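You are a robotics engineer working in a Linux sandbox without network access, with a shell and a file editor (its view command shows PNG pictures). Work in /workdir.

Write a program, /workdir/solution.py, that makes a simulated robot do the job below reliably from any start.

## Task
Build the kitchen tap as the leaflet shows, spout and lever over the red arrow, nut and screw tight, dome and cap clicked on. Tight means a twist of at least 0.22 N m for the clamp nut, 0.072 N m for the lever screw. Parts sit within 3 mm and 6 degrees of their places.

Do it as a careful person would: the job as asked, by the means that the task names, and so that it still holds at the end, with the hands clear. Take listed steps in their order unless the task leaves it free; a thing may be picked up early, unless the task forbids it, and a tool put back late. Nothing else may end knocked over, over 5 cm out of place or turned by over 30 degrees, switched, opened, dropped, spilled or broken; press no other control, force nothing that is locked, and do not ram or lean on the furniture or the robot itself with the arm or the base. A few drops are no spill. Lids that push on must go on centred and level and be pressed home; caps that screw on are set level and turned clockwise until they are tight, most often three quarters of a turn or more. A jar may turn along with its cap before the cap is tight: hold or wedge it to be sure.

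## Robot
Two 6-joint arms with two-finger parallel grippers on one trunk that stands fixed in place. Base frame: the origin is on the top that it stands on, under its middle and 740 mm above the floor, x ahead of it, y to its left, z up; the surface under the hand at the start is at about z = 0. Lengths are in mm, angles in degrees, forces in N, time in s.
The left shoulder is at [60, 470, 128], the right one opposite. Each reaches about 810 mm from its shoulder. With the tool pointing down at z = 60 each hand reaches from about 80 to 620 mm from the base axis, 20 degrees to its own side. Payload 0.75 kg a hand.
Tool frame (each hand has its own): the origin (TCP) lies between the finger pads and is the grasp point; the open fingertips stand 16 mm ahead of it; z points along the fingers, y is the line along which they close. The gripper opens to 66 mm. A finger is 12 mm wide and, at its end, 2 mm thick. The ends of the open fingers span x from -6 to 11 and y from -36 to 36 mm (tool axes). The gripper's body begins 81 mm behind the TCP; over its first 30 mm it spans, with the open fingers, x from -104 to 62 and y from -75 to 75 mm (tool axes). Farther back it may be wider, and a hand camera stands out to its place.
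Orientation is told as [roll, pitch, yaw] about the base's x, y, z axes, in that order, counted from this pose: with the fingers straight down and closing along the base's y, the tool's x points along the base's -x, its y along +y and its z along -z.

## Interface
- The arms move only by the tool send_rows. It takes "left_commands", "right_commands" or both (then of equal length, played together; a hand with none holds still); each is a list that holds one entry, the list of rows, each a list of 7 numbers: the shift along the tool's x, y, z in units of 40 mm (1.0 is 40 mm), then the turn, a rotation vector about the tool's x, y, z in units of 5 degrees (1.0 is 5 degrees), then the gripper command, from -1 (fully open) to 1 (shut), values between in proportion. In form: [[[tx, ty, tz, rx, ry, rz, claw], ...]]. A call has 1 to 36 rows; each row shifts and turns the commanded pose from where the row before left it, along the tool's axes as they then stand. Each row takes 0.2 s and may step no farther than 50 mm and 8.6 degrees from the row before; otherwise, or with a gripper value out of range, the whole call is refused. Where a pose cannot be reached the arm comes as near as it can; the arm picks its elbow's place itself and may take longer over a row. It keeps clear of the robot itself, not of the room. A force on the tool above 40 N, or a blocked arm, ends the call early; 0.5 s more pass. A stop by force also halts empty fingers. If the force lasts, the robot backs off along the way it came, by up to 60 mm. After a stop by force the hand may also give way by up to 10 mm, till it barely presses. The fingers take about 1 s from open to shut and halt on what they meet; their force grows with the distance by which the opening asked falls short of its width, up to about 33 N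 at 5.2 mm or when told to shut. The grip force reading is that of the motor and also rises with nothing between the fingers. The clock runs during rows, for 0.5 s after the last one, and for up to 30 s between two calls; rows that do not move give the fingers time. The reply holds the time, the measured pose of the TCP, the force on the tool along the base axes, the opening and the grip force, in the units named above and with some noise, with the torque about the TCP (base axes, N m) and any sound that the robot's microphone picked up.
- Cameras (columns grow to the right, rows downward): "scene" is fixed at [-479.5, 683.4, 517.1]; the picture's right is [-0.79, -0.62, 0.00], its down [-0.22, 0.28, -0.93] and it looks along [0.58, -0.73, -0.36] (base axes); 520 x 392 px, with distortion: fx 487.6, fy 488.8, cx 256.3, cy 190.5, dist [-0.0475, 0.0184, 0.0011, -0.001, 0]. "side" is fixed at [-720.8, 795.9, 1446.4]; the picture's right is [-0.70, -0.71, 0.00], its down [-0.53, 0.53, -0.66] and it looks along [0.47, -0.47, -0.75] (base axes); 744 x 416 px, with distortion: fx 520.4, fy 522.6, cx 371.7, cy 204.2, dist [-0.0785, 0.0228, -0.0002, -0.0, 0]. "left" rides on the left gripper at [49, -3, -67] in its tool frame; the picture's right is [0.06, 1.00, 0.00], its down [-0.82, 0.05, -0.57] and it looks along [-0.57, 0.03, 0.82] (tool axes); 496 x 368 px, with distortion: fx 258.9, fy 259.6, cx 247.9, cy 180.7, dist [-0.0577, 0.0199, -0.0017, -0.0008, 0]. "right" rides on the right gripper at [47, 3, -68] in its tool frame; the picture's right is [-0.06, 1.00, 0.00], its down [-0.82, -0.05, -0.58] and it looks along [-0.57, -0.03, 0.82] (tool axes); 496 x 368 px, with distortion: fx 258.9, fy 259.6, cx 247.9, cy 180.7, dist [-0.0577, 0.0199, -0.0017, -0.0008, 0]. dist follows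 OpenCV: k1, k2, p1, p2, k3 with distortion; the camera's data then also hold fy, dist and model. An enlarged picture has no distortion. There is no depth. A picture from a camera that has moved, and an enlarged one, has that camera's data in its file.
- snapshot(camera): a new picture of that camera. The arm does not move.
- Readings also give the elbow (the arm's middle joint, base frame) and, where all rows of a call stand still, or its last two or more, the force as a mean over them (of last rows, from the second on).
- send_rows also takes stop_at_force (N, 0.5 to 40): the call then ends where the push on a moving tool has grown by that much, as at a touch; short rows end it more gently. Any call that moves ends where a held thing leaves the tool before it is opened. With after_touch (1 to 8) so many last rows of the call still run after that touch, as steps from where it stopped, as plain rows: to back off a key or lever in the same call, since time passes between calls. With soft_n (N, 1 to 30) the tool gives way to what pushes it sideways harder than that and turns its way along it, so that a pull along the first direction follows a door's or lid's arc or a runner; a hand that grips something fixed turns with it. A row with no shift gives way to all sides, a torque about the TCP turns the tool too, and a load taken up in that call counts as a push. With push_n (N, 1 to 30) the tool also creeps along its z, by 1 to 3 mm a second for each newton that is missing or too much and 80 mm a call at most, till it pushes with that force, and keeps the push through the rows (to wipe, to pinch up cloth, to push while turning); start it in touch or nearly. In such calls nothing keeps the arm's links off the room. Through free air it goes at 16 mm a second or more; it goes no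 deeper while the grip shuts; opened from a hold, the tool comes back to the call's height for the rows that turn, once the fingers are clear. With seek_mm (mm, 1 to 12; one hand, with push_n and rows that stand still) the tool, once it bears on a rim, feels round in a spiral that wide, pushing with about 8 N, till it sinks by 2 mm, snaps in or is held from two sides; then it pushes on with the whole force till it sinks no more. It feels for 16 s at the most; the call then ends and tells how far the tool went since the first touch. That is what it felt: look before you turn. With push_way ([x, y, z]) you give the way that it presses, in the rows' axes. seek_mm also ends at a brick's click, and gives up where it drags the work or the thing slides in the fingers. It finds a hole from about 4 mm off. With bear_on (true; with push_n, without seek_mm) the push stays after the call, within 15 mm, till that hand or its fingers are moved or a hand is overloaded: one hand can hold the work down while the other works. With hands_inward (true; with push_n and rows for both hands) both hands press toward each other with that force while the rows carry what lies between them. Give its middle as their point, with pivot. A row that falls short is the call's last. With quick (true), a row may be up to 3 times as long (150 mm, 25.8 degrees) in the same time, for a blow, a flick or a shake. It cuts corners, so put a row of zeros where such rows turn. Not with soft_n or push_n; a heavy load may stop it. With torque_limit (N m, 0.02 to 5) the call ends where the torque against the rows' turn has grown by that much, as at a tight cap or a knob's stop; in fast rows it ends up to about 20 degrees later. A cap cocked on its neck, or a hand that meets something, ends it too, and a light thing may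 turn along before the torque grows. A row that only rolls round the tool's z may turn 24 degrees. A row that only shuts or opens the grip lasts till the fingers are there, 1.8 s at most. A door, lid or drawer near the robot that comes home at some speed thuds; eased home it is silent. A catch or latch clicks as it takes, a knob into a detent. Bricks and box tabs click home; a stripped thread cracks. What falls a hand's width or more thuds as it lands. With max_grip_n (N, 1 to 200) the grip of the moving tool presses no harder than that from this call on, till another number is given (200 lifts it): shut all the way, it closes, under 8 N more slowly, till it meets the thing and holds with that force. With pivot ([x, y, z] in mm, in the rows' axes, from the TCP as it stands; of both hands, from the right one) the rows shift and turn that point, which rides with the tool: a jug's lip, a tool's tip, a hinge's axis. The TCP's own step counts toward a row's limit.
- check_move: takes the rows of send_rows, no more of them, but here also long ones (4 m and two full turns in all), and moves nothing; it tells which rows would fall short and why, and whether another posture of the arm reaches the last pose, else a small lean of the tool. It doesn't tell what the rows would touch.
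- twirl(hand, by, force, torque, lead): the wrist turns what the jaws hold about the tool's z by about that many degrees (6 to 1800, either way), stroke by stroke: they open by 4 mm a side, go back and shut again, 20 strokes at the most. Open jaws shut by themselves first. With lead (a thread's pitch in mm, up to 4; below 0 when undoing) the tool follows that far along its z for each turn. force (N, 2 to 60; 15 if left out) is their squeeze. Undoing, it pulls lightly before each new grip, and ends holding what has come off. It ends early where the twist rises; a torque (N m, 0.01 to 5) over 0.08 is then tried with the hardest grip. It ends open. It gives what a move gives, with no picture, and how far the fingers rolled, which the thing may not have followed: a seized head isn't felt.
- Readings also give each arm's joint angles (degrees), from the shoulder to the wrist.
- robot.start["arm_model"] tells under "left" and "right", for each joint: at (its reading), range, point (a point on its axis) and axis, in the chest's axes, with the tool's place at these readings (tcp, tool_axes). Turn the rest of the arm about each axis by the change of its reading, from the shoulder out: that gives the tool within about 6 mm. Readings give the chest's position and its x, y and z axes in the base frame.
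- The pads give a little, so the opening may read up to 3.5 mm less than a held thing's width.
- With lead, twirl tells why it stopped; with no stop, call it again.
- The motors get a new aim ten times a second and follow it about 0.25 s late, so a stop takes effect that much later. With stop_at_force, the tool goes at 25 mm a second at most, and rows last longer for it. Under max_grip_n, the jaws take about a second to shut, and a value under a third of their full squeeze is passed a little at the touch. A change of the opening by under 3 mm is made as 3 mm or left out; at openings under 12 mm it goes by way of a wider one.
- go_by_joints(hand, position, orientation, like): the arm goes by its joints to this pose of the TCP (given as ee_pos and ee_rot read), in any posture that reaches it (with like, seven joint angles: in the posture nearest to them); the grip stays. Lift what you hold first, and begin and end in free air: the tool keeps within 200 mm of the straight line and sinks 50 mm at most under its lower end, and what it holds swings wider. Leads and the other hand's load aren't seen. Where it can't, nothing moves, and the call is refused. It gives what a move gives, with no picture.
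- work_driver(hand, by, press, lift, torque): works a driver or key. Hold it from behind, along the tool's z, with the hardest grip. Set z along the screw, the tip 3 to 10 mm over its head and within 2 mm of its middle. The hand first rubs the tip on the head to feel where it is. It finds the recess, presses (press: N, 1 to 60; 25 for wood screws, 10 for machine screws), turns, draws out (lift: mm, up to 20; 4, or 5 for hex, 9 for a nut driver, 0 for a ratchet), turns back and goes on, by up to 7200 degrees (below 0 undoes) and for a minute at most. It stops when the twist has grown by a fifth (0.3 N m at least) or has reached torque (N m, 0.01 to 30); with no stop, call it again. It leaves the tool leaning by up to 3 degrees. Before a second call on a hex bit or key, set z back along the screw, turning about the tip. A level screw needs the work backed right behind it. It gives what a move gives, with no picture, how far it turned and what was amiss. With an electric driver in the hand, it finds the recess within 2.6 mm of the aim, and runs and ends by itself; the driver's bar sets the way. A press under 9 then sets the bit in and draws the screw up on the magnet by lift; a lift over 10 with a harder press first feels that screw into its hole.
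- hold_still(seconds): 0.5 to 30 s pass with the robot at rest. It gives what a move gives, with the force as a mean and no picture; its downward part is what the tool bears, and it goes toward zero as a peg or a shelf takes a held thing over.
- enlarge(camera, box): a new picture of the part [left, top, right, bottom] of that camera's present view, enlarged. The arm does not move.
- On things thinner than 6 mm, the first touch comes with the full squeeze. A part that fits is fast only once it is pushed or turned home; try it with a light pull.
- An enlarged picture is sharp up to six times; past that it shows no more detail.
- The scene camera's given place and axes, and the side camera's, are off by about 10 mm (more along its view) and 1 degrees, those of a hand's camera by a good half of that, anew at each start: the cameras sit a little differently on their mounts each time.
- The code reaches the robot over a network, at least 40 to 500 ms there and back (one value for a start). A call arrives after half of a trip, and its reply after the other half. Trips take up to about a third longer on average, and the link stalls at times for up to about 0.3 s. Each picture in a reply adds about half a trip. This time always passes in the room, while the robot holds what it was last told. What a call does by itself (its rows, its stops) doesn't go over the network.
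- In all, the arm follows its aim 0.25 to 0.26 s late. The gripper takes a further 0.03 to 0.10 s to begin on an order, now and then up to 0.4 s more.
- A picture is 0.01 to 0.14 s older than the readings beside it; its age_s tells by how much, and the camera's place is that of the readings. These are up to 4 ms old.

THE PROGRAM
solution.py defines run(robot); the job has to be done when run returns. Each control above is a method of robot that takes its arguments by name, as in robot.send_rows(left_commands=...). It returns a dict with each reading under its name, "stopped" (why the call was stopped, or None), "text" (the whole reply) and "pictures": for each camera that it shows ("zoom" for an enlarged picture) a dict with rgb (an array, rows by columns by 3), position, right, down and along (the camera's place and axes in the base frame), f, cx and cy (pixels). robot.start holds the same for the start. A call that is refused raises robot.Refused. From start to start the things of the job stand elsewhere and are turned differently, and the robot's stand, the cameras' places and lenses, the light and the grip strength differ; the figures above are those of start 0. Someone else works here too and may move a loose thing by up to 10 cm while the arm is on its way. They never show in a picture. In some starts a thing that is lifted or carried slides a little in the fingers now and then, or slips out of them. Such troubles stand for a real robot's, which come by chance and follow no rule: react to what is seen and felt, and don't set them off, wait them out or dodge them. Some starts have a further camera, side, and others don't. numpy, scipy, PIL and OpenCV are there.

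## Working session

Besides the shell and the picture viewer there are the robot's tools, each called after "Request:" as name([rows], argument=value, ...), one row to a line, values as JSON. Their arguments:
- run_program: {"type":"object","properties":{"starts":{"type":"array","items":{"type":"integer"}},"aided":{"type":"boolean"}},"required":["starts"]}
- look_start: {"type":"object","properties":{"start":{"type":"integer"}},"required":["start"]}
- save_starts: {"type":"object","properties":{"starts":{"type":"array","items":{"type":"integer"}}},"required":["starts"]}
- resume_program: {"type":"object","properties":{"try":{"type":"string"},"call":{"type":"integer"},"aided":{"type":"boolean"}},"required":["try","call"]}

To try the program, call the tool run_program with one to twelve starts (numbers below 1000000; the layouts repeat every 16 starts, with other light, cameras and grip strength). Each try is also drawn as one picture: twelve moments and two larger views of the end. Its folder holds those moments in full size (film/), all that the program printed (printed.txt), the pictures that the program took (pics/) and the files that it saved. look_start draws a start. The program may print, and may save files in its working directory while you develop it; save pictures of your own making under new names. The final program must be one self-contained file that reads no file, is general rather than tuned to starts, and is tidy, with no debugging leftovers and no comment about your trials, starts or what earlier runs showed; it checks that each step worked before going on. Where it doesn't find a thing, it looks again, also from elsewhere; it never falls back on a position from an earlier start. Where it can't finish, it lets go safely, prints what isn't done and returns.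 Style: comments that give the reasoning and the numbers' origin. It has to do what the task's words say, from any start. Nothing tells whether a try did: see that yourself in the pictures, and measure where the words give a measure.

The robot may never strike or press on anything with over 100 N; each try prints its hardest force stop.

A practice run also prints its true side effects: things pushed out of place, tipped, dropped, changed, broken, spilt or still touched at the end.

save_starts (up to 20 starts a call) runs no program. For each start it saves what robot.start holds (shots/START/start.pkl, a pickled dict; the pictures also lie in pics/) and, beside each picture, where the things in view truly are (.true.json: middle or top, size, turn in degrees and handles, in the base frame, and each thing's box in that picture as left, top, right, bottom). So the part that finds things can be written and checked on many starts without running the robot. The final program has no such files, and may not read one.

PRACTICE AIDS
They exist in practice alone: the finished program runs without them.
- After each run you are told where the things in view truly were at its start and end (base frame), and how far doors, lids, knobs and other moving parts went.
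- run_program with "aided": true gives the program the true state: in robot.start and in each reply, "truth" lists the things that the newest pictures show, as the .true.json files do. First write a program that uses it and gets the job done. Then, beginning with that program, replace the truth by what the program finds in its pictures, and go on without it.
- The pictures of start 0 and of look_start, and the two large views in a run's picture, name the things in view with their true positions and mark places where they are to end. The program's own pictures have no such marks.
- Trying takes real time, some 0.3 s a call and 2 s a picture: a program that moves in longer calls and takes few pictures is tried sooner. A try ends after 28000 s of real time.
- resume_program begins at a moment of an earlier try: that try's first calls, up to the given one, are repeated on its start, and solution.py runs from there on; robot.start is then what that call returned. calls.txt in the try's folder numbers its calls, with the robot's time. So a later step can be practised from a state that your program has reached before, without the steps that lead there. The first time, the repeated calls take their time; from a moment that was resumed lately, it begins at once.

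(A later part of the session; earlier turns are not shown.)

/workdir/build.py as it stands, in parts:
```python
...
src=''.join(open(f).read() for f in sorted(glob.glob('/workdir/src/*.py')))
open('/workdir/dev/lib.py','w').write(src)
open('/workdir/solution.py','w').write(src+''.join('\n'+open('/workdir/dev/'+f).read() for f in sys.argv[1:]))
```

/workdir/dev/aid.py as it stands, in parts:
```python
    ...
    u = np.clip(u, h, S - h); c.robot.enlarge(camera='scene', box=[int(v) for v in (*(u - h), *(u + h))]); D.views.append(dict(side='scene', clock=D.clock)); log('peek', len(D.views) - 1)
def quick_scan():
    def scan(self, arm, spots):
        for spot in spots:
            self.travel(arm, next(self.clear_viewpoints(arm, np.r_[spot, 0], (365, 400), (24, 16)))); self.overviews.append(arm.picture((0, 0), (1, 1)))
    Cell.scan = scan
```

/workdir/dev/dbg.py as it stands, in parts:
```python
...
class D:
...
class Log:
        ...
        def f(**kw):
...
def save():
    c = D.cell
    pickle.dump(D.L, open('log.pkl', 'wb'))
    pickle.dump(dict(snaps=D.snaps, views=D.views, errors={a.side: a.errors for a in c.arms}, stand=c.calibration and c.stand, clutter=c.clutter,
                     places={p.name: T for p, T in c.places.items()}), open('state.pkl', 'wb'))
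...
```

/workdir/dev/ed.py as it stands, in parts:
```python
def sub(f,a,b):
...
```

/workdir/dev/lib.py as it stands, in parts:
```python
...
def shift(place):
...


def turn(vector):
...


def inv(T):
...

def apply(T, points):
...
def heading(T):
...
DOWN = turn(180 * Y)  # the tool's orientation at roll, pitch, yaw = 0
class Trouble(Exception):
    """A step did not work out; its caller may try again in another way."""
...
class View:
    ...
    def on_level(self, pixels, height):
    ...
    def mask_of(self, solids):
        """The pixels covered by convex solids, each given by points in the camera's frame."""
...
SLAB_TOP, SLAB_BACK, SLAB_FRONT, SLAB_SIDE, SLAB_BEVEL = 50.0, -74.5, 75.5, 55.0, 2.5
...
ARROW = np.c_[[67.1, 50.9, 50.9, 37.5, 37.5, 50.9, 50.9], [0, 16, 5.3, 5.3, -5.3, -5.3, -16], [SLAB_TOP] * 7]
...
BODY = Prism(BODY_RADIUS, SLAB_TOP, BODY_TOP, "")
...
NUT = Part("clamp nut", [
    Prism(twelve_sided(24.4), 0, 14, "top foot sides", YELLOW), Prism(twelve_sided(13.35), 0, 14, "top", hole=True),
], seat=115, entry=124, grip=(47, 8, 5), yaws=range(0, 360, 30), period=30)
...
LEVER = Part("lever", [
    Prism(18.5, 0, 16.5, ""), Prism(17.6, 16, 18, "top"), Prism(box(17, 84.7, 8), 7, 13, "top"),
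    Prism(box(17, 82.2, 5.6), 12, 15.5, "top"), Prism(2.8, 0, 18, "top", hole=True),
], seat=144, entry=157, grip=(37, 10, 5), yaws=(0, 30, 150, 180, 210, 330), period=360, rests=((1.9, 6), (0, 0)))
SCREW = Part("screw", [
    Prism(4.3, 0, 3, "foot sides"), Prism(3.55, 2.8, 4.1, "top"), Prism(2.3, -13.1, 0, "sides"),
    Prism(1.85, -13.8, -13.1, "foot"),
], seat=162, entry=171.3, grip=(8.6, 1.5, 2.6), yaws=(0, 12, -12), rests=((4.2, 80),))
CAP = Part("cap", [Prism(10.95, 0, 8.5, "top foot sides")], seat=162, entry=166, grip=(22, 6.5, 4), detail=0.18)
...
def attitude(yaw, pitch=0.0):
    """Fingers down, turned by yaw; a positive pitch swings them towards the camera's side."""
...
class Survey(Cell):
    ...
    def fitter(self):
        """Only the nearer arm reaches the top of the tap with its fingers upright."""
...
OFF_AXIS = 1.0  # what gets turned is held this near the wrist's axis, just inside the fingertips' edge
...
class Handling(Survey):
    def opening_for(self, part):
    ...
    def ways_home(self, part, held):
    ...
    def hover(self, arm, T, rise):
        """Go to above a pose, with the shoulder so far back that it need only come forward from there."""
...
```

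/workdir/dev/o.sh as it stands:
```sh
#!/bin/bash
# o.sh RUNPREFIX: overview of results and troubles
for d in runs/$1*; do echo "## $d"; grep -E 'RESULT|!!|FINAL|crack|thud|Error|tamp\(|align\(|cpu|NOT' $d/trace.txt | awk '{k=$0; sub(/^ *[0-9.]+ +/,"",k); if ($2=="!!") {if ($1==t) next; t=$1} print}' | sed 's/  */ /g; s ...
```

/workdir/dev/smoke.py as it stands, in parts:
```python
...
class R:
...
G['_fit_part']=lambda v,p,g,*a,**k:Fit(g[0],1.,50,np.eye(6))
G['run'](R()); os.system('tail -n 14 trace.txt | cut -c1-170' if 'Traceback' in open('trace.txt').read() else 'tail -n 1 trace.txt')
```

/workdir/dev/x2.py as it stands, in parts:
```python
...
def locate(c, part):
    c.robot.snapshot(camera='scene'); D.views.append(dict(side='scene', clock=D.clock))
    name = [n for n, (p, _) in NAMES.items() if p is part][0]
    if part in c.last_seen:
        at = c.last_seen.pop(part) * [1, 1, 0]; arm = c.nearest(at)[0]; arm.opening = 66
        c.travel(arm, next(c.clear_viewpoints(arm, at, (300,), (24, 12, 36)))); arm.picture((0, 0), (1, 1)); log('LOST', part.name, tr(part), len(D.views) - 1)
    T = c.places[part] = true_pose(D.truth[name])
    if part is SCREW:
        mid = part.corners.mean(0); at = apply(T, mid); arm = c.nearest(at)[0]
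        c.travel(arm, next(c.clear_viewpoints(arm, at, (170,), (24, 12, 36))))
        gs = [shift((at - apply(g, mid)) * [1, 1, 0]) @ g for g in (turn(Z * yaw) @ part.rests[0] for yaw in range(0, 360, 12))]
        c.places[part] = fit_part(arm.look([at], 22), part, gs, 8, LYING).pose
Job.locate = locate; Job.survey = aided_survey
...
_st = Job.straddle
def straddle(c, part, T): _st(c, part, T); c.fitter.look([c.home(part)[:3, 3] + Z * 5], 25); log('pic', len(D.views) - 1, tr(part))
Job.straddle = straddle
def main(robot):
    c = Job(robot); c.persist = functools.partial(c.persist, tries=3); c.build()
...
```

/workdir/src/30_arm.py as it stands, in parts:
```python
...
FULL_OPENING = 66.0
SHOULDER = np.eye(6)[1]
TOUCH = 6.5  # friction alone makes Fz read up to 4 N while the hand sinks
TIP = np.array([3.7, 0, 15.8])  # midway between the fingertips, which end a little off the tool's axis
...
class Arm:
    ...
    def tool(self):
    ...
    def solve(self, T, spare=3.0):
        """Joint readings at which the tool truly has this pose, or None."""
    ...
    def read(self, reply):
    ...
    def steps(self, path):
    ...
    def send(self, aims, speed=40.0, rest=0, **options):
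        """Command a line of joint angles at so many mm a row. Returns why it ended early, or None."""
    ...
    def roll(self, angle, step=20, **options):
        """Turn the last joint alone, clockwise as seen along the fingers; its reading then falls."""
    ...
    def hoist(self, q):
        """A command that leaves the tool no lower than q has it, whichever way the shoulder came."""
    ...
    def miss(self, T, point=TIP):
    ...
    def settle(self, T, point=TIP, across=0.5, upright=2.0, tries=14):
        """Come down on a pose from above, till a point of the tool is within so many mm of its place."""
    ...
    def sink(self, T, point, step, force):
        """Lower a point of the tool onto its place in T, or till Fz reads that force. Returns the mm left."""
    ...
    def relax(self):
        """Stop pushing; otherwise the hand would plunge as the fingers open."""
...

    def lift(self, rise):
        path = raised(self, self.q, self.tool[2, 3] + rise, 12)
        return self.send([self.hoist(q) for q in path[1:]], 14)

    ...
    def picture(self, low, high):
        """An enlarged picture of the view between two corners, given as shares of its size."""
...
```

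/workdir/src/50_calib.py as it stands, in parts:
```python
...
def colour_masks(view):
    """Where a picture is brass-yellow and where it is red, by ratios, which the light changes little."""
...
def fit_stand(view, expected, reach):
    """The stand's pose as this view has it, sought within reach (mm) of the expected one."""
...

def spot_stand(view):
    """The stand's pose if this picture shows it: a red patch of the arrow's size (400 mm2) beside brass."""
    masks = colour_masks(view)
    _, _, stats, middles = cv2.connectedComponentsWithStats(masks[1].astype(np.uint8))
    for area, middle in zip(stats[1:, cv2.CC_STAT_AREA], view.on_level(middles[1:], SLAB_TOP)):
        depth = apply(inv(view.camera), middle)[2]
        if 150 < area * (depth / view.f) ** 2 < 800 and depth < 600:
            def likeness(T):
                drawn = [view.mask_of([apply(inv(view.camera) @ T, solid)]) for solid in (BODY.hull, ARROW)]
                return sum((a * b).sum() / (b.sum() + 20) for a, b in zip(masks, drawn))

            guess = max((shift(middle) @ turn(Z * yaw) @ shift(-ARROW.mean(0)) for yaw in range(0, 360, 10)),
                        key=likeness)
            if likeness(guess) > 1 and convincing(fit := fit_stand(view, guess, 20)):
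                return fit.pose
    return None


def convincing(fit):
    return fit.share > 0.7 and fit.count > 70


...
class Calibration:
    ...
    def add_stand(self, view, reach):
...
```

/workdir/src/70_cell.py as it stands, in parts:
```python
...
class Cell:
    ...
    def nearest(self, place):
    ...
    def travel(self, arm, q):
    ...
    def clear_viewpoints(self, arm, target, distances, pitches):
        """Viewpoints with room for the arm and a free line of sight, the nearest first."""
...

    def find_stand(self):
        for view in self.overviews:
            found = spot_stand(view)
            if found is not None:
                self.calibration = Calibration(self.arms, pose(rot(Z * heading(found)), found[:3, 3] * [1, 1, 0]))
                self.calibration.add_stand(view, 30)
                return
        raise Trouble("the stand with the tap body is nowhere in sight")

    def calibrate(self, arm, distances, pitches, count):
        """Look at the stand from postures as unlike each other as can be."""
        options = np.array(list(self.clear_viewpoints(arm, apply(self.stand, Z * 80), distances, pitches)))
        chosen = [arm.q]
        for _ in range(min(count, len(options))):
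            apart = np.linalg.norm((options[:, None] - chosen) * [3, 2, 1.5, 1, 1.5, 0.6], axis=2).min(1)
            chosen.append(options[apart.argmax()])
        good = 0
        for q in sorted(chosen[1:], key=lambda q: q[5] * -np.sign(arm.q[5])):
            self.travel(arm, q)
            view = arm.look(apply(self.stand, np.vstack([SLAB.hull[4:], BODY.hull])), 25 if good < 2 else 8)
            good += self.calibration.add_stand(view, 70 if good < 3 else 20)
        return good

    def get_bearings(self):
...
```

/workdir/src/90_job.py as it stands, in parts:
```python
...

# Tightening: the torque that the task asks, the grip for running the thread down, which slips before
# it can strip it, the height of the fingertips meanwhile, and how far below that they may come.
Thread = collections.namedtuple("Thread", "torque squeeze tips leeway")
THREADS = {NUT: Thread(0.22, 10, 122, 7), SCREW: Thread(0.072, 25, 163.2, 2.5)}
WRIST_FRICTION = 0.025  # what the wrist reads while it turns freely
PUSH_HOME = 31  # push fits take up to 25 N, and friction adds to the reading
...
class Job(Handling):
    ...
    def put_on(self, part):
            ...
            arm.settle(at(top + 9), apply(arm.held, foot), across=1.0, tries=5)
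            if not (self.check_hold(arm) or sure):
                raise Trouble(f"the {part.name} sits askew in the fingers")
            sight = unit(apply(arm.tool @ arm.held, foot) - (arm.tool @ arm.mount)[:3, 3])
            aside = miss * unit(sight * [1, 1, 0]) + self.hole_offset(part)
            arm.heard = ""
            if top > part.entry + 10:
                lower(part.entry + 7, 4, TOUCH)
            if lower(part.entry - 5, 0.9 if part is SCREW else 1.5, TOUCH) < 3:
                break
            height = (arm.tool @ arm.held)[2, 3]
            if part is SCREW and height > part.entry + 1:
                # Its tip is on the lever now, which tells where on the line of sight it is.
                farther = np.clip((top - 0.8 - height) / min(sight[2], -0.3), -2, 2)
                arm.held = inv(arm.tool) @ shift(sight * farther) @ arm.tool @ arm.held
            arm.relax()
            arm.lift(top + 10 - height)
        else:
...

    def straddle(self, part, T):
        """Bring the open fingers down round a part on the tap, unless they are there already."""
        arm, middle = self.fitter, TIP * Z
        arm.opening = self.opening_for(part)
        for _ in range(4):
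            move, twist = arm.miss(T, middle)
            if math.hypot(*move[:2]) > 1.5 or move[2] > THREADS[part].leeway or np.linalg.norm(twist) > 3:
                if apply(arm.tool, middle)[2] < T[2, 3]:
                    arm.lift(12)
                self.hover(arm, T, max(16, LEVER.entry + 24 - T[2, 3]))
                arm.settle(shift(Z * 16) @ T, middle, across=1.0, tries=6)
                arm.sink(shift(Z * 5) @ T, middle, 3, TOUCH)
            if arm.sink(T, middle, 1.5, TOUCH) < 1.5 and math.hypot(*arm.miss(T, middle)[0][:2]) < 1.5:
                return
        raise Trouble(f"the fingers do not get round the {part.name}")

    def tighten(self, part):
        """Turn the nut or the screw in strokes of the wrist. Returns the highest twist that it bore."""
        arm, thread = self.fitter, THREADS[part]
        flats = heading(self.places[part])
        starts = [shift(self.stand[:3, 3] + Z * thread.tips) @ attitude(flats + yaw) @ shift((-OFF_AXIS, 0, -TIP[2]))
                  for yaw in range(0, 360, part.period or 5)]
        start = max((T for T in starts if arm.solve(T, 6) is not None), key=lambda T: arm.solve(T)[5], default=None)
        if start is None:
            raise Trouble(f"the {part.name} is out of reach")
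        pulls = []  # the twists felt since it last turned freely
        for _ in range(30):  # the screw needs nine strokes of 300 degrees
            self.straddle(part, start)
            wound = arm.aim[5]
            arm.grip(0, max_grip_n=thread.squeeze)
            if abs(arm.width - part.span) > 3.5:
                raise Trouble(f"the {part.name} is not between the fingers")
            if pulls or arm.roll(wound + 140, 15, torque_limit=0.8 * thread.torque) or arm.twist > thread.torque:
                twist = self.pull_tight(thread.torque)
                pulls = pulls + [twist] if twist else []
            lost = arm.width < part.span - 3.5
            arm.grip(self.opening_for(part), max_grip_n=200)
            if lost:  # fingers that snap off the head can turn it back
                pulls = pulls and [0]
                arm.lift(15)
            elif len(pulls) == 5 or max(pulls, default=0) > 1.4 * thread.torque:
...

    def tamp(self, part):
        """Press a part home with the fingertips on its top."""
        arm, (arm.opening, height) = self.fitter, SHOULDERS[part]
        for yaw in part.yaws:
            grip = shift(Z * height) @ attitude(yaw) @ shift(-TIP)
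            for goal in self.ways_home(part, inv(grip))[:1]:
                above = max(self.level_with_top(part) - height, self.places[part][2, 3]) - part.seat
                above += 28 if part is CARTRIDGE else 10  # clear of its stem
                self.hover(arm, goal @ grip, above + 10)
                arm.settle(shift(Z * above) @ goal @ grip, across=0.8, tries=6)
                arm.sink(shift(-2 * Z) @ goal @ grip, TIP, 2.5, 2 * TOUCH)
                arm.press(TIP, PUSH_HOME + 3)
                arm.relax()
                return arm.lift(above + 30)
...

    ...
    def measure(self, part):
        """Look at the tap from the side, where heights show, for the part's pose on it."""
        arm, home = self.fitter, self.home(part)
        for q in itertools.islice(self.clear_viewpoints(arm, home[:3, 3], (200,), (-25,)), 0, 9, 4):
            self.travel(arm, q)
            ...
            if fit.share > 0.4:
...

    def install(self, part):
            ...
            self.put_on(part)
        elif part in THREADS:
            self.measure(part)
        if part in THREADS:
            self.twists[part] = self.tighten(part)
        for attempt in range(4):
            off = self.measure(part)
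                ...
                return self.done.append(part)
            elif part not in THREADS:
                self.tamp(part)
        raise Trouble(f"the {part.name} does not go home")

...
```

```bash
cd /workdir && python3 - <<'E'
import sys; sys.path.insert(0,'/workdir/dev')
from ed import sub
J='src/90_job.py'
s=open(J).read()
a=s.index('# Tightening:'); b=s.index('WRIST_FRICTION')
s=s[:a]+'''# Tightening: the torque that the task asks, the grip for running the thread down, which slips before
# it can strip it, the thread's pitch, and the fingertips' height over the part's origin.
Thread = collections.namedtuple("Thread", "torque squeeze pitch tips")
THREADS = {NUT: Thread(0.22, 12, 1.5, 5), SCREW: Thread(0.072, 25, 0.8, 0.8)}
'''+s[b:]
a=s.index('    def straddle'); b=s.index('    def tamp')
s=s[:a]+'''    def straddle(self, part, T):
        """Bring the open fingers down round a part on the tap, unless they are there already.

        They must stay off the part's seat: drawn down on it by the thread, they rub and feign a twist.
        """
        arm, middle = self.fitter, TIP * Z

        def astray():
            move, twist = arm.miss(T, middle)
            return math.hypot(*move[:2]) > 1.5 or np.linalg.norm(twist) > 3 or apply(arm.tool, middle)[2] < part.seat

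        arm.opening = self.opening_for(part)
        for _ in range(5):
            if astray():
                if apply(arm.tool, middle)[2] < T[2, 3]:
                    arm.lift(12)
                self.hover(arm, T, max(16, LEVER.entry + 24 - T[2, 3]))
                arm.settle(shift(Z * 16) @ T, middle, across=1.0, tries=6)
                arm.sink(shift(Z * 5) @ T, middle, 3, TOUCH)
            if arm.sink(T, middle, 1.0, TOUCH) < 1 and not astray():
                return arm.steady()
        raise Trouble(f"the fingers do not get round the {part.name}")

    def tighten(self, part):
        """Turn the nut or the screw in strokes of the wrist. Returns the twist that it bore in the end."""
        arm, thread = self.fitter, THREADS[part]
        flats, proud = heading(self.places[part]), self.places[part][2, 3] - part.seat
        starts = [shift(apply(self.home(part), Z * thread.tips)) @ attitude(flats + yaw) @ shift((-OFF_AXIS, 0, -TIP[2]))
                  for yaw in range(0, 360, part.period or 5)]
        start = max((T for T in starts if arm.solve(T, 6) is not None), key=lambda T: arm.solve(T)[5], default=None)
        if start is None:
            raise Trouble(f"the {part.name} is out of reach")
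        stiff, pulls = False, []
        for _ in range(36):  # the screw needs nine strokes of 300 degrees
            self.straddle(part, shift(Z * max(0, proud - 2)) @ start)
            wound = arm.aim[5]
            arm.grip(0, max_grip_n=200 if stiff else thread.squeeze)
            if abs(arm.width - part.span) > 3.5:
                raise Trouble(f"the {part.name} is not between the fingers")
            if stiff:
                twist = self.pull_tight(thread.torque)
                stiff, pulls = (True, pulls + [twist]) if twist else (False, [])
            else:
                stopped = arm.roll(wound + 140, 15, torque_limit=0.8 * thread.torque)
                proud -= thread.pitch * (wound - arm.q[5]) / 360
                stiff = stopped or arm.twist > thread.torque or proud < -1.5
            lost = arm.width < part.span - 3.5
            arm.grip(self.opening_for(part), max_grip_n=200)
            if lost:  # fingers that snap off the head can turn it back
                pulls = []
                arm.lift(15)
            elif len(pulls) == 5 or len(pulls) > 1 and pulls[-1] > 1.4 * thread.torque:
                arm.lift(45)
                return max(pulls[1:])
            arm.roll(arm.aim[5] - wound)
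        raise Trouble(f"the {part.name} turns but does not get tight")

    def pull_tight(self, torque):
        """Turn on in small steps. Returns the twist reached, or 0 if the thread still runs freely.

        On the screw the fingers slip, and bite best as the head's corners pass, so this goes on for 60 degrees.
        """
        arm, felt, best = self.fitter, [], 0.001
        began = arm.tool[:2, 3]
        while len(felt) < 40 and best <= 1.4 * torque and np.linalg.norm(arm.tool[:2, 3] - began) < 3:
            arm.roll(1.5)
            felt.append(arm.twist - WRIST_FRICTION)
            best = max(best, np.mean(felt[-5:]) - 0.04 / math.sqrt(len(felt[-5:])))  # less twice the noise
            if len(felt) > 6 and np.mean(felt[1:]) < 0.4 * torque:
                return 0
        return best

    def feel_screw(self):
        """The screw's pose on the tap, by a touch on its head; in pictures its mirror image misleads."""
        arm, head = self.fitter, SCREW.corners[:, 2].max()
        grip = shift(Z * head) @ DOWN @ shift(-TIP)
        arm.opening = 0
        for goal in self.ways_home(SCREW, inv(grip))[:1]:
            self.hover(arm, goal @ grip, 24)
            arm.settle(shift(Z * 12) @ goal @ grip, across=1.0, tries=6)
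            proud = arm.sink(shift(-4 * Z) @ goal @ grip, TIP, 1.0, TOUCH + 1) - 3.2  # the pads give 0.8 mm
            arm.relax()
            arm.lift(30)
            if proud > -2:
                self.places[SCREW] = shift(Z * proud) @ self.home(SCREW)
                return shift(Z * proud)
        self.last_seen[SCREW] = self.places.pop(SCREW)[:3, 3]
        raise Trouble("the screw is not in the lever")

'''+s[b:]
open(J,'w').write(s)
sub(J,"""        arm, home = self.fitter, self.home(part)
""","""        if part is SCREW:
            return self.feel_screw()
        arm, home = self.fitter, self.home(part)
        arm.opening = FULL_OPENING
""")
sub(J,"""            elif part not in THREADS:
                self.tamp(part)
""","""            elif part in THREADS:
                break
            else:
                self.tamp(part)
""")
sub(J,"TOUCH) < 3:\n","TOUCH) < 3 or part is CAP:\n")
sub('src/30_arm.py',"""    def lift(self, rise):
""","""    def steady(self):
        \"\"\"Put the shoulder in the middle of its play, where it does not creep.\"\"\"
        self.send([np.where(SHOULDER, (self.q + self.hoist(self.q)) / 2, self.aim)], 12)

    def lift(self, rise):
""")
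K='src/50_calib.py'
s=open(K).read(); a=s.index('def spot_stand'); b=s.index('def convincing')
s=s[:a]+'''def red_patches(view):
    """Where a picture shows red patches of about the arrow's size (400 mm2), if they lie on the slab."""
    _, _, stats, middles = cv2.connectedComponentsWithStats(colour_masks(view)[1].astype(np.uint8))
    for area, middle in zip(stats[1:, cv2.CC_STAT_AREA], view.on_level(middles[1:], SLAB_TOP)):
        depth = apply(inv(view.camera), middle)[2]
        if 150 < area * (depth / view.f) ** 2 < 800 and depth < 600:
            yield middle


def spot_stand(view):
    """The stand's pose if this picture shows it: the red arrow, pointing away from the brass body."""
    def likeness(T):
        drawn = [view.mask_of([apply(inv(view.camera) @ T, solid)]) for solid in (BODY.hull, ARROW)]
        return sum((a * b).sum() / (b.sum() + 20) for a, b in zip(masks, drawn))

    masks = colour_masks(view)
    for middle in red_patches(view):
        guess = max((shift(middle) @ turn(Z * yaw) @ shift(-ARROW.mean(0)) for yaw in range(0, 360, 10)), key=likeness)
        if likeness(guess) > 1 and convincing(fit := fit_stand(view, guess, 20)):
            return fit.pose
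    return None


'''+s[b:]
open(K,'w').write(s)
C='src/70_cell.py'
sub(C,"""    def find_stand(self):
        for view in self.overviews:
""","""    def views_of_red(self):
        \"\"\"Further pictures of each red patch so far, from several sides.\"\"\"
        for middle in [middle for view in self.overviews for middle in red_patches(view)]:
            arm = self.nearest(middle)[0]
            for q in itertools.islice(self.clear_viewpoints(arm, middle, (330,), (24, 8)), 0, 13, 6):
                self.travel(arm, q)
                yield arm.picture((0, 0), (1, 1))

    def find_stand(self):
        for view in itertools.chain(self.overviews, self.views_of_red()):
""")
sub(C,"""            good += self.calibration.add_stand(view, 70 if good < 3 else 20)
""","""            good += self.calibration.add_stand(view, 70 if good < 3 else 20)
            self.overviews.append(arm.picture((0, 0), (1, 1)))
""")
sub('dev/x2.py',"quick_scan()\n","")
sub('dev/x2.py',"def straddle(c, part, T): _st(c, part, T); c.fitter","def straddle(c, part, T):\n    _st(c, part, T)\n    if part is SCREW: c.fitter")
sub('dev/dbg.py',"pickle.dump(dict(snaps=D.snaps,","pickle.dump(dict(snaps=D.snaps, overviews=[v.index for v in c.overviews], details=[v.index for v in c.details],")
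sub('dev/smoke.py',"G['run'](R())","Job.feel_screw=lambda s,f=Job.feel_screw:(s.fitter.__setattr__('sink',lambda *a:3.2),f(s),s.fitter.__delattr__('sink'))[1]\nG['run'](R())")
E
python3 build.py dbg.py aid.py tr.py x2.py; OMP_NUM_THREADS=1 python3 dev/smoke.py 0
```

```text
 965.1  cpu 25
```

Request:
run_program(starts=[19,23,33,34,36,41,42,43,45,46], aided=true)

```text
start 19: the program ran to its end; ended at 1605 s after 1309 calls; force stops 0; side effects: none; picture: runs/023_start19/film.png
truly, at the start (base frame, mm): base ring middle [215.0, -122.0, 5.0], turned -74.0 degrees; tap spout middle [373.0, 119.0, 28.0], turned 158.0 degrees; slip ring middle [215.0, 270.0, 15.0], turned -90.0 degrees; tap cartridge middle [496.0, -186.0, 33.0], turned -130.0 degrees; tap lever middle [361.0, -100.0, 7.0], turned -176.0 degrees; clamp nut middle [261.0, -264.0, 7.0], turned -49.0 degrees; dome cover middle [159.0, -267.0, 12.0], turned 29.0 degrees; lever screw middle [459.0, -76.0, 3.0], turned -22.0 degrees; lever cap middle [173.0, -32.0, 5.0], turned -104.0 degrees; cross screwdriver middle [409.0, -235.0, 106.0], turned 92.0 degrees; leaflet middle [606.0, 102.0, 133.0], turned -91.0 degrees
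truly, at the end (base frame, mm): base ring middle [280.0, 9.0, 55.0], turned 150.0 degrees; tap spout middle [279.0, 94.0, 101.0], turned -89.0 degrees; slip ring middle [280.0, 11.0, 109.0], turned -61.0 degrees; tap cartridge middle [280.0, 9.0, 124.0], turned -92.0 degrees; tap lever middle [281.0, 44.0, 153.0], turned -92.0 degrees; clamp nut middle [280.0, 10.0, 122.0], turned -133.0 degrees; dome cover middle [280.0, 10.0, 124.0], turned 6.0 degrees; lever screw middle [280.0, 10.0, 157.0], turned 88.0 degrees; lever cap middle [280.0, 10.0, 167.0], turned -3.0 degrees; cross screwdriver middle [409.0, -235.0, 106.0], turned 92.0 degrees

start 23: the program ran to its end; ended at 2189 s after 1455 calls; force stops 0; side effects: none; picture: runs/023_start23/film.png
truly, at the start (base frame, mm): base ring middle [422.0, 100.0, 5.0], turned 107.0 degrees; tap spout middle [340.0, 263.0, 43.0], turned -90.0 degrees; slip ring middle [215.0, 270.0, 15.0], turned -90.0 degrees; tap cartridge middle [117.0, -25.0, 33.0], turned -177.0 degrees; tap lever middle [497.0, -147.0, 7.0], turned 73.0 degrees; clamp nut middle [276.0, -249.0, 7.0], turned 71.0 degrees; dome cover middle [145.0, -238.0, 12.0], turned -166.0 degrees; lever screw middle [429.0, -336.0, 3.0], turned 94.0 degrees; lever cap middle [399.0, -21.0, 5.0], turned 118.0 degrees; cross screwdriver middle [409.0, -235.0, 106.0], turned 92.0 degrees; leaflet middle [588.0, 155.0, 133.0], turned -86.0 degrees
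truly, at the end (base frame, mm): base ring middle [280.0, 9.0, 55.0], turned -164.0 degrees; tap spout middle [280.0, 94.0, 101.0], turned -90.0 degrees; slip ring middle [280.0, 10.0, 109.0], turned -60.0 degrees; tap cartridge middle [280.0, 8.0, 124.0], turned -92.0 degrees; tap lever middle [278.0, 43.0, 153.0], turned -88.0 degrees; clamp nut middle [280.0, 10.0, 122.0], turned 76.0 degrees; dome cover middle [280.0, 10.0, 124.0], turned -30.0 degrees; lever cap middle [280.0, 10.0, 167.0], turned -118.0 degrees; cross screwdriver middle [409.0, -235.0, 106.0], turned 92.0 degrees

start 33: the program ran to its end; ended at 1395 s after 1207 calls; force stops 0; side effects: none; picture: runs/023_start33/film.png
truly, at the start (base frame, mm): base ring middle [449.0, 60.0, 5.0], turned -21.0 degrees; tap spout middle [414.0, 252.0, 28.0], turned 42.0 degrees; slip ring middle [265.0, 320.0, 15.0], turned -90.0 degrees; tap cartridge middle [244.0, -265.0, 33.0], turned 59.0 degrees; tap lever middle [430.0, -74.0, 7.0], turned 36.0 degrees; clamp nut middle [355.0, -299.0, 7.0], turned -101.0 degrees; dome cover middle [86.0, -201.0, 12.0], turned 132.0 degrees; lever screw middle [198.0, -181.0, 3.0], turned -96.0 degrees; lever cap middle [319.0, -86.0, 5.0], turned -43.0 degrees; cross screwdriver middle [459.0, -184.0, 106.0], turned 92.0 degrees; leaflet middle [651.0, 108.0, 133.0], turned -91.0 degrees
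truly, at the end (base frame, mm): base ring middle [330.0, 60.0, 55.0], turned -60.0 degrees; tap spout middle [331.0, 144.0, 101.0], turned -91.0 degrees; slip ring middle [330.0, 61.0, 109.0], turned -59.0 degrees; tap cartridge middle [330.0, 59.0, 124.0], turned -92.0 degrees; tap lever middle [332.0, 94.0, 153.0], turned -93.0 degrees; clamp nut middle [330.0, 60.0, 122.0], turned -104.0 degrees; dome cover middle [330.0, 60.0, 124.0], turned 135.0 degrees; lever cap middle [330.0, 60.0, 167.0], turned -44.0 degrees; cross screwdriver middle [459.0, -184.0, 106.0], turned 92.0 degrees

start 34: the program ran to its end; ended at 1917 s after 1765 calls; force stops 0; side effects: none; picture: runs/023_start34/film.png
truly, at the start (base frame, mm): base ring middle [159.0, 105.0, 5.0], turned 6.0 degrees; tap spout middle [444.0, 126.0, 28.0], turned -96.0 degrees; slip ring middle [265.0, 320.0, 15.0], turned -90.0 degrees; tap cartridge middle [409.0, -65.0, 33.0], turned 70.0 degrees; tap lever middle [295.0, -122.0, 7.0], turned 66.0 degrees; clamp nut middle [383.0, -225.0, 7.0], turned 61.0 degrees; dome cover middle [211.0, -181.0, 12.0], turned -175.0 degrees; lever screw middle [300.0, 176.0, 4.0], turned 25.0 degrees; lever cap middle [455.0, -282.0, 5.0], turned 128.0 degrees; cross screwdriver middle [459.0, -185.0, 106.0], turned 92.0 degrees; leaflet middle [625.0, 129.0, 133.0], turned -84.0 degrees
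truly, at the end (base frame, mm): base ring middle [330.0, 60.0, 55.0], turned 20.0 degrees; tap spout middle [328.0, 144.0, 101.0], turned -89.0 degrees; slip ring middle [330.0, 61.0, 109.0], turned 121.0 degrees; tap cartridge middle [330.0, 58.0, 124.0], turned -91.0 degrees; tap lever middle [327.0, 93.0, 153.0], turned -86.0 degrees; clamp nut middle [330.0, 60.0, 122.0], turned -103.0 degrees; dome cover middle [330.0, 60.0, 124.0], turned -165.0 degrees; lever screw middle [330.0, 60.0, 157.0], turned -172.0 degrees; lever cap middle [330.0, 60.0, 167.0], turned -145.0 degrees; cross screwdriver middle [459.0, -185.0, 106.0], turned 92.0 degrees

start 36: the program ran to its end; ended at 2352 s after 1719 calls; force stops 0; side effects: none; picture: runs/023_start36/film.png
truly, at the start (base frame, mm): base ring middle [98.0, 230.0, 5.0], turned 92.0 degrees; tap spout middle [349.0, 307.0, 28.0], turned -32.0 degrees; slip ring middle [215.0, 270.0, 15.0], turned -90.0 degrees; tap cartridge middle [193.0, 91.0, 33.0], turned -93.0 degrees; tap lever middle [295.0, -158.0, 9.0], turned 119.0 degrees; clamp nut middle [149.0, -127.0, 7.0], turned -101.0 degrees; dome cover middle [57.0, -249.0, 12.0], turned 126.0 degrees; lever cap middle [369.0, -105.0, 5.0], turned 169.0 degrees; cross screwdriver middle [409.0, -234.0, 106.0], turned 92.0 degrees; leaflet middle [611.0, 69.0, 133.0], turned -86.0 degrees
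truly, at the end (base frame, mm): base ring middle [280.0, 10.0, 55.0], turned 0.0 degrees; tap spout middle [279.0, 94.0, 101.0], turned -90.0 degrees; slip ring middle [280.0, 11.0, 109.0], turned -46.0 degrees; tap cartridge middle [280.0, 9.0, 124.0], turned -93.0 degrees; tap lever middle [281.0, 44.0, 153.0], turned -92.0 degrees; clamp nut middle [280.0, 10.0, 122.0], turned -44.0 degrees; dome cover middle [280.0, 10.0, 124.0], turned -120.0 degrees; lever cap middle [280.0, 11.0, 167.0], turned -120.0 degrees; cross screwdriver middle [409.0, -234.0, 106.0], turned 92.0 degrees

start 41: the program ran to its end; ended at 1209 s after 1029 calls; force stops 0; side effects: none; picture: runs/023_start41/film.png
truly, at the start (base frame, mm): base ring middle [292.0, 344.0, 5.0], turned -173.0 degrees; tap spout middle [343.0, 175.0, 28.0], turned 99.0 degrees; slip ring middle [210.0, 318.0, 15.0], turned -96.0 degrees; tap cartridge middle [132.0, 116.0, 33.0], turned 13.0 degrees; tap lever middle [260.0, -262.0, 7.0], turned 161.0 degrees; clamp nut middle [175.0, -65.0, 7.0], turned -102.0 degrees; dome cover middle [155.0, -220.0, 12.0], turned 180.0 degrees; lever screw middle [113.0, 9.0, 3.0], turned -95.0 degrees; lever cap middle [493.0, -64.0, 5.0], turned -9.0 degrees; cross screwdriver middle [409.0, -184.0, 106.0], turned 92.0 degrees; leaflet middle [550.0, 300.0, 133.0], turned -81.0 degrees
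truly, at the end (base frame, mm): base ring middle [280.0, 60.0, 55.0], turned 45.0 degrees; tap spout middle [281.0, 144.0, 101.0], turned -91.0 degrees; slip ring middle [280.0, 61.0, 109.0], turned -59.0 degrees; tap cartridge middle [280.0, 59.0, 124.0], turned -93.0 degrees; tap lever middle [282.0, 94.0, 153.0], turned -93.0 degrees; clamp nut middle [280.0, 60.0, 122.0], turned -72.0 degrees; dome cover middle [280.0, 60.0, 124.0], turned -167.0 degrees; lever cap middle [280.0, 61.0, 167.0], turned 3.0 degrees; cross screwdriver middle [409.0, -184.0, 106.0], turned 92.0 degrees; leaflet middle [550.0, 300.0, 133.0], turned -81.0 degrees

start 42: the program ran to its end; ended at 2008 s after 1563 calls; force stops 0; side effects: none; picture: runs/023_start42/film.png
truly, at the start (base frame, mm): base ring middle [82.0, 176.0, 5.0], turned -64.0 degrees; tap spout middle [417.0, 39.0, 28.0], turned 97.0 degrees; slip ring middle [215.0, 270.0, 15.0], turned -90.0 degrees; tap cartridge middle [303.0, -216.0, 33.0], turned 23.0 degrees; tap lever middle [49.0, -270.0, 7.0], turned -100.0 degrees; clamp nut middle [72.0, -114.0, 7.0], turned 96.0 degrees; dome cover middle [503.0, -299.0, 12.0], turned -162.0 degrees; lever screw middle [306.0, -267.0, 3.0], turned -46.0 degrees; lever cap middle [357.0, -112.0, 5.0], turned -165.0 degrees; cross screwdriver middle [409.0, -234.0, 106.0], turned 92.0 degrees; leaflet middle [606.0, 30.0, 133.0], turned -93.0 degrees
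truly, at the end (base frame, mm): base ring middle [280.0, 10.0, 55.0], turned 75.0 degrees; tap spout middle [270.0, 93.0, 101.0], turned -83.0 degrees; slip ring middle [280.0, 11.0, 109.0], turned 121.0 degrees; tap cartridge middle [280.0, 9.0, 124.0], turned -93.0 degrees; tap lever middle [282.0, 44.0, 153.0], turned -93.0 degrees; clamp nut middle [280.0, 10.0, 122.0], turned -142.0 degrees; dome cover middle [280.0, 10.0, 124.0], turned -30.0 degrees; lever cap middle [280.0, 11.0, 167.0], turned -88.0 degrees; cross screwdriver middle [409.0, -234.0, 106.0], turned 92.0 degrees

start 43: the program ran to its end; ended at 308 s after 197 calls; force stops 0; side effects: none; picture: runs/023_start43/film.png
truly, at the start (base frame, mm): base ring middle [137.0, 196.0, 5.0], turned 18.0 degrees; tap spout middle [280.0, 373.0, 43.0], turned -114.0 degrees; slip ring middle [165.0, 320.0, 15.0], turned -90.0 degrees; tap cartridge middle [328.0, 216.0, 33.0], turned -160.0 degrees; tap lever middle [94.0, -293.0, 7.0], turned 159.0 degrees; clamp nut middle [341.0, 22.0, 7.0], turned 124.0 degrees; dome cover middle [100.0, -11.0, 12.0], turned -22.0 degrees; lever screw middle [448.0, -108.0, 3.0], turned 2.0 degrees; lever cap middle [520.0, -71.0, 5.0], turned -133.0 degrees; cross screwdriver middle [359.0, -184.0, 106.0], turned 92.0 degrees; leaflet middle [531.0, 196.0, 133.0], turned -84.0 degrees
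truly, at the end (base frame, mm): base ring middle [229.0, 60.0, 55.0], turned -121.0 degrees; tap spout middle [280.0, 373.0, 43.0], turned -114.0 degrees; slip ring middle [165.0, 320.0, 15.0], turned -90.0 degrees; tap cartridge middle [328.0, 216.0, 33.0], turned -160.0 degrees; tap lever middle [94.0, -293.0, 7.0], turned 159.0 degrees; clamp nut middle [341.0, 22.0, 7.0], turned 124.0 degrees; dome cover middle [100.0, -11.0, 12.0], turned -22.0 degrees; lever screw middle [448.0, -108.0, 3.0], turned 2.0 degrees; lever cap middle [520.0, -71.0, 5.0], turned -133.0 degrees; leaflet middle [531.0, 196.0, 133.0], turned -84.0 degrees; cross screwdriver middle [359.0, -184.0, 106.0], turned 92.0 degrees
CRASH e Trouble(f"the {part.name} is not where it was")
<run_path>.Trouble: the spout is not where it was

start 45: the program ran to its end; ended at 1131 s after 757 calls; force stops 0; side effects: none; picture: runs/023_start45/film.png
truly, at the start (base frame, mm): base ring middle [297.0, 251.0, 5.0], turned 124.0 degrees; tap spout middle [400.0, 134.0, 28.0], turned 97.0 degrees; slip ring middle [215.0, 270.0, 15.0], turned -90.0 degrees; tap cartridge middle [483.0, -234.0, 33.0], turned 167.0 degrees; tap lever middle [298.0, -121.0, 9.0], turned 133.0 degrees; clamp nut middle [513.0, -104.0, 7.0], turned -47.0 degrees; dome cover middle [168.0, -186.0, 12.0], turned 150.0 degrees; lever screw middle [190.0, 36.0, 3.0], turned -28.0 degrees; lever cap middle [224.0, -369.0, 5.0], turned -132.0 degrees; cross screwdriver middle [409.0, -234.0, 106.0], turned 92.0 degrees; leaflet middle [580.0, 179.0, 133.0], turned -97.0 degrees
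truly, at the end (base frame, mm): base ring middle [280.0, 10.0, 55.0], turned -59.0 degrees; tap spout middle [272.0, 93.0, 101.0], turned -84.0 degrees; slip ring middle [280.0, 11.0, 109.0], turned 105.0 degrees; tap cartridge middle [280.0, 9.0, 124.0], turned -91.0 degrees; tap lever middle [281.0, 44.0, 151.0], turned -91.0 degrees; clamp nut middle [280.0, 10.0, 122.0], turned 17.0 degrees; dome cover middle [280.0, 10.0, 124.0], turned -149.0 degrees; lever screw middle [190.0, 36.0, 3.0], turned -28.0 degrees; lever cap middle [224.0, -369.0, 5.0], turned -132.0 degrees; cross screwdriver middle [409.0, -234.0, 106.0], turned 92.0 degrees; leaflet middle [580.0, 179.0, 133.0], turned -97.0 degrees
CRASH e Trouble(f"the {part.name} is not where it was")
<run_path>.Trouble: the screw is not where it was

start 46: the program ran to its end; ended at 1792 s after 1710 calls; force stops 0; side effects: none; picture: runs/023_start46/film.png
truly, at the start (base frame, mm): base ring middle [154.0, 236.0, 5.0], turned -32.0 degrees; tap spout middle [400.0, 183.0, 28.0], turned 83.0 degrees; slip ring middle [215.0, 270.0, 15.0], turned -90.0 degrees; tap cartridge middle [166.0, -90.0, 33.0], turned 78.0 degrees; tap lever middle [317.0, -387.0, 7.0], turned 74.0 degrees; clamp nut middle [359.0, 25.0, 7.0], turned -128.0 degrees; dome cover middle [246.0, -144.0, 12.0], turned -114.0 degrees; lever cap middle [402.0, -53.0, 5.0], turned -5.0 degrees; cross screwdriver middle [409.0, -234.0, 106.0], turned 92.0 degrees; leaflet middle [604.0, 63.0, 133.0], turned -93.0 degrees
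truly, at the end (base frame, mm): base ring middle [280.0, 10.0, 55.0], turned -135.0 degrees; tap spout middle [280.0, 94.0, 101.0], turned -90.0 degrees; slip ring middle [280.0, 10.0, 109.0], turned -44.0 degrees; tap cartridge middle [280.0, 9.0, 124.0], turned -93.0 degrees; tap lever middle [281.0, 44.0, 153.0], turned -92.0 degrees; clamp nut middle [280.0, 10.0, 122.0], turned 167.0 degrees; dome cover middle [280.0, 10.0, 124.0], turned 15.0 degrees; lever cap middle [280.0, 11.0, 167.0], turned 91.0 degrees; cross screwdriver middle [409.0, -234.0, 106.0], turned 92.0 degrees
```

```bash
cd /workdir; W=120 dev/o.sh 023 | grep -v -E '^ *[0-9.]+ (base ring|slip ring|dome|lever|cartridge|spout|clamp nut) \[|FINAL'
```

```text
## runs/023_start19
 223.6 !! take the base ring is not in the fingers
 587.7 !! put_on the left arm was stopped on its way: stopped in row 1 (left hand): the held thing left the tool; the co
1552.0 screw [-0. -0. -0.2] h0.0 l0.0 ([280, 10, 157], -92, 0, [148, 166]) 
1600.9 cap [0.4 -0.6 -0.6] h0.0 l0.4 ([280, 10, 167], 177, 0, [162, 173]) snap
1605.0 cpu 63
## runs/023_start23
 221.1 !! take the base ring is not in the fingers
1346.1 !! tighten the screw is not between the fingers
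1379.3 screw [0. 0. 2.4] h0.0 l0.0 ([280, 10, 160], 148, 0, [151, 169]) 
1508.3 !! tighten the screw is not between the fingers
1543.8 screw [-0. -0. -0.3] h0.0 l0.0 ([280, 10, 157], -35, 0, [148, 166]) 
2058.6 screw [-0. -0. -0.4] h0.0 l0.0 ([280, 10, 157], -63, 0, [148, 166]) 
2184.7 cap [-0.4 0.5 -0.4] h0.0 l0.3 ([280, 10, 167], 62, 0, [162, 173]) snap
2189.2 cpu 61
## runs/023_start33
 260.9 align(spout,3.83) #240
 281.7 align(spout,3.18) #256
 302.9 align(spout,4.29) #272
1307.5 screw [-0. -0. -0.2] h0.0 l0.0 ([330, 60, 157], 138, 0, [148, 166]) 
1391.1 cap [0.3 -0.6 -0.8] h0.0 l0.1 ([330, 60, 167], 136, 0, [162, 173]) snap
1394.8 cpu 57
## runs/023_start34
 251.9 !! put_on the left arm was stopped on its way: stopped in row 4 (left hand): the held thing left the tool; the co
 786.2 !! set_down the right arm was stopped on its way: stopped in row 6 (right hand): the held thing left the tool; th
1287.0 !! tighten the screw is not between the fingers
1315.3 screw [-0. -0. -0.1] h0.0 l0.0 ([330, 60, 157], 53, 0, [148, 166]) 
1503.9 !! tighten the screw is not between the fingers
1531.0 screw [-0. -0. -0.1] h0.0 l0.0 ([330, 60, 157], 25, 0, [148, 166]) 
1803.2 screw [-0. -0. -0.1] h0.0 l0.0 ([330, 60, 157], 8, 0, [148, 166]) 
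1821.3 !! take the cap is not in the fingers
1913.3 cap [0.3 0.7 -0.4] h0.0 l0.2 ([330, 60, 167], 35, 0, [162, 173]) snap
1916.8 cpu 62
## runs/023_start36
2237.3 screw [-0. -0. -0.4] h0.0 l0.0 ([280, 10, 157], 13, 0, [148, 166]) 
2347.3 cap [0.4 -0.1 -0.3] h-0.0 l0.4 ([280, 11, 167], 60, 0, [162, 173]) snap
2351.9 cpu 61
## runs/023_start41
 370.9 align(cartridge,-18.98) #335
 390.2 align(cartridge,7.18) #351
1125.6 screw [-0. -0. -0.2] h0.0 l0.0 ([280, 60, 157], -9, 0, [148, 166]) 
1205.7 cap [0.5 -0. -0.6] h0.0 l0.3 ([280, 61, 167], -177, 0, [162, 173]) snap
1209.2 cpu 56
## runs/023_start42
 298.4 align(spout,-3.17) #231
 317.9 align(spout,-4.01) #246
 338.2 align(spout,-5.07) #261
 424.7 !! take the cartridge is not where it was
 919.3 align(lever,-3.24) #677
1287.9 !! tighten the screw is not between the fingers
1322.0 screw [-0. -0. -0.5] h0.0 l0.0 ([280, 10, 157], 25, 0, [148, 166]) 
1699.8 !! tighten the screw is not between the fingers
1733.2 screw [-0. -0. -0.3] h0.0 l0.0 ([280, 10, 157], 0, 0, [148, 166]) 
1904.6 screw [-0. -0. -0.5] h0.0 l0.0 ([280, 10, 157], -9, 0, [148, 166]) 
2004.0 cap [0.5 -0.3 -0.4] h-0.0 l0.1 ([280, 11, 167], 92, 0, [162, 173]) snap
2008.3 cpu 68
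## runs/023_start43
 287.3 !! take the spout is not where it was
 297.6 !! take the spout is not where it was
 307.6 !! take the spout is not where it was
 307.6 cpu 25
## runs/023_start45
 326.7 align(spout,-4.98) #227
 348.3 align(spout,-6.97) #242
 459.5 !! take the cartridge is not in the fingers
 495.4 !! set_down the right arm was stopped on its way: stopped in row 1 (right hand): the held thing left the tool; th
1102.9 !! take the screw is not where it was
1116.6 !! take the screw is not where it was
1130.6 !! take the screw is not where it was
1130.6 cpu 57
## runs/023_start46
 676.8 !! set_down the right arm was stopped on its way: stopped in row 23 (right hand): the held thing left the tool; t
1694.2 screw [-0. -0. -0.3] h0.0 l0.0 ([280, 10, 157], -40, 0, [148, 166]) 
1788.7 cap [0.2 0.1 -0.7] h0.0 l0.2 ([280, 11, 167], -89, 0, [162, 173]) snap
1792.3 cpu 62
```

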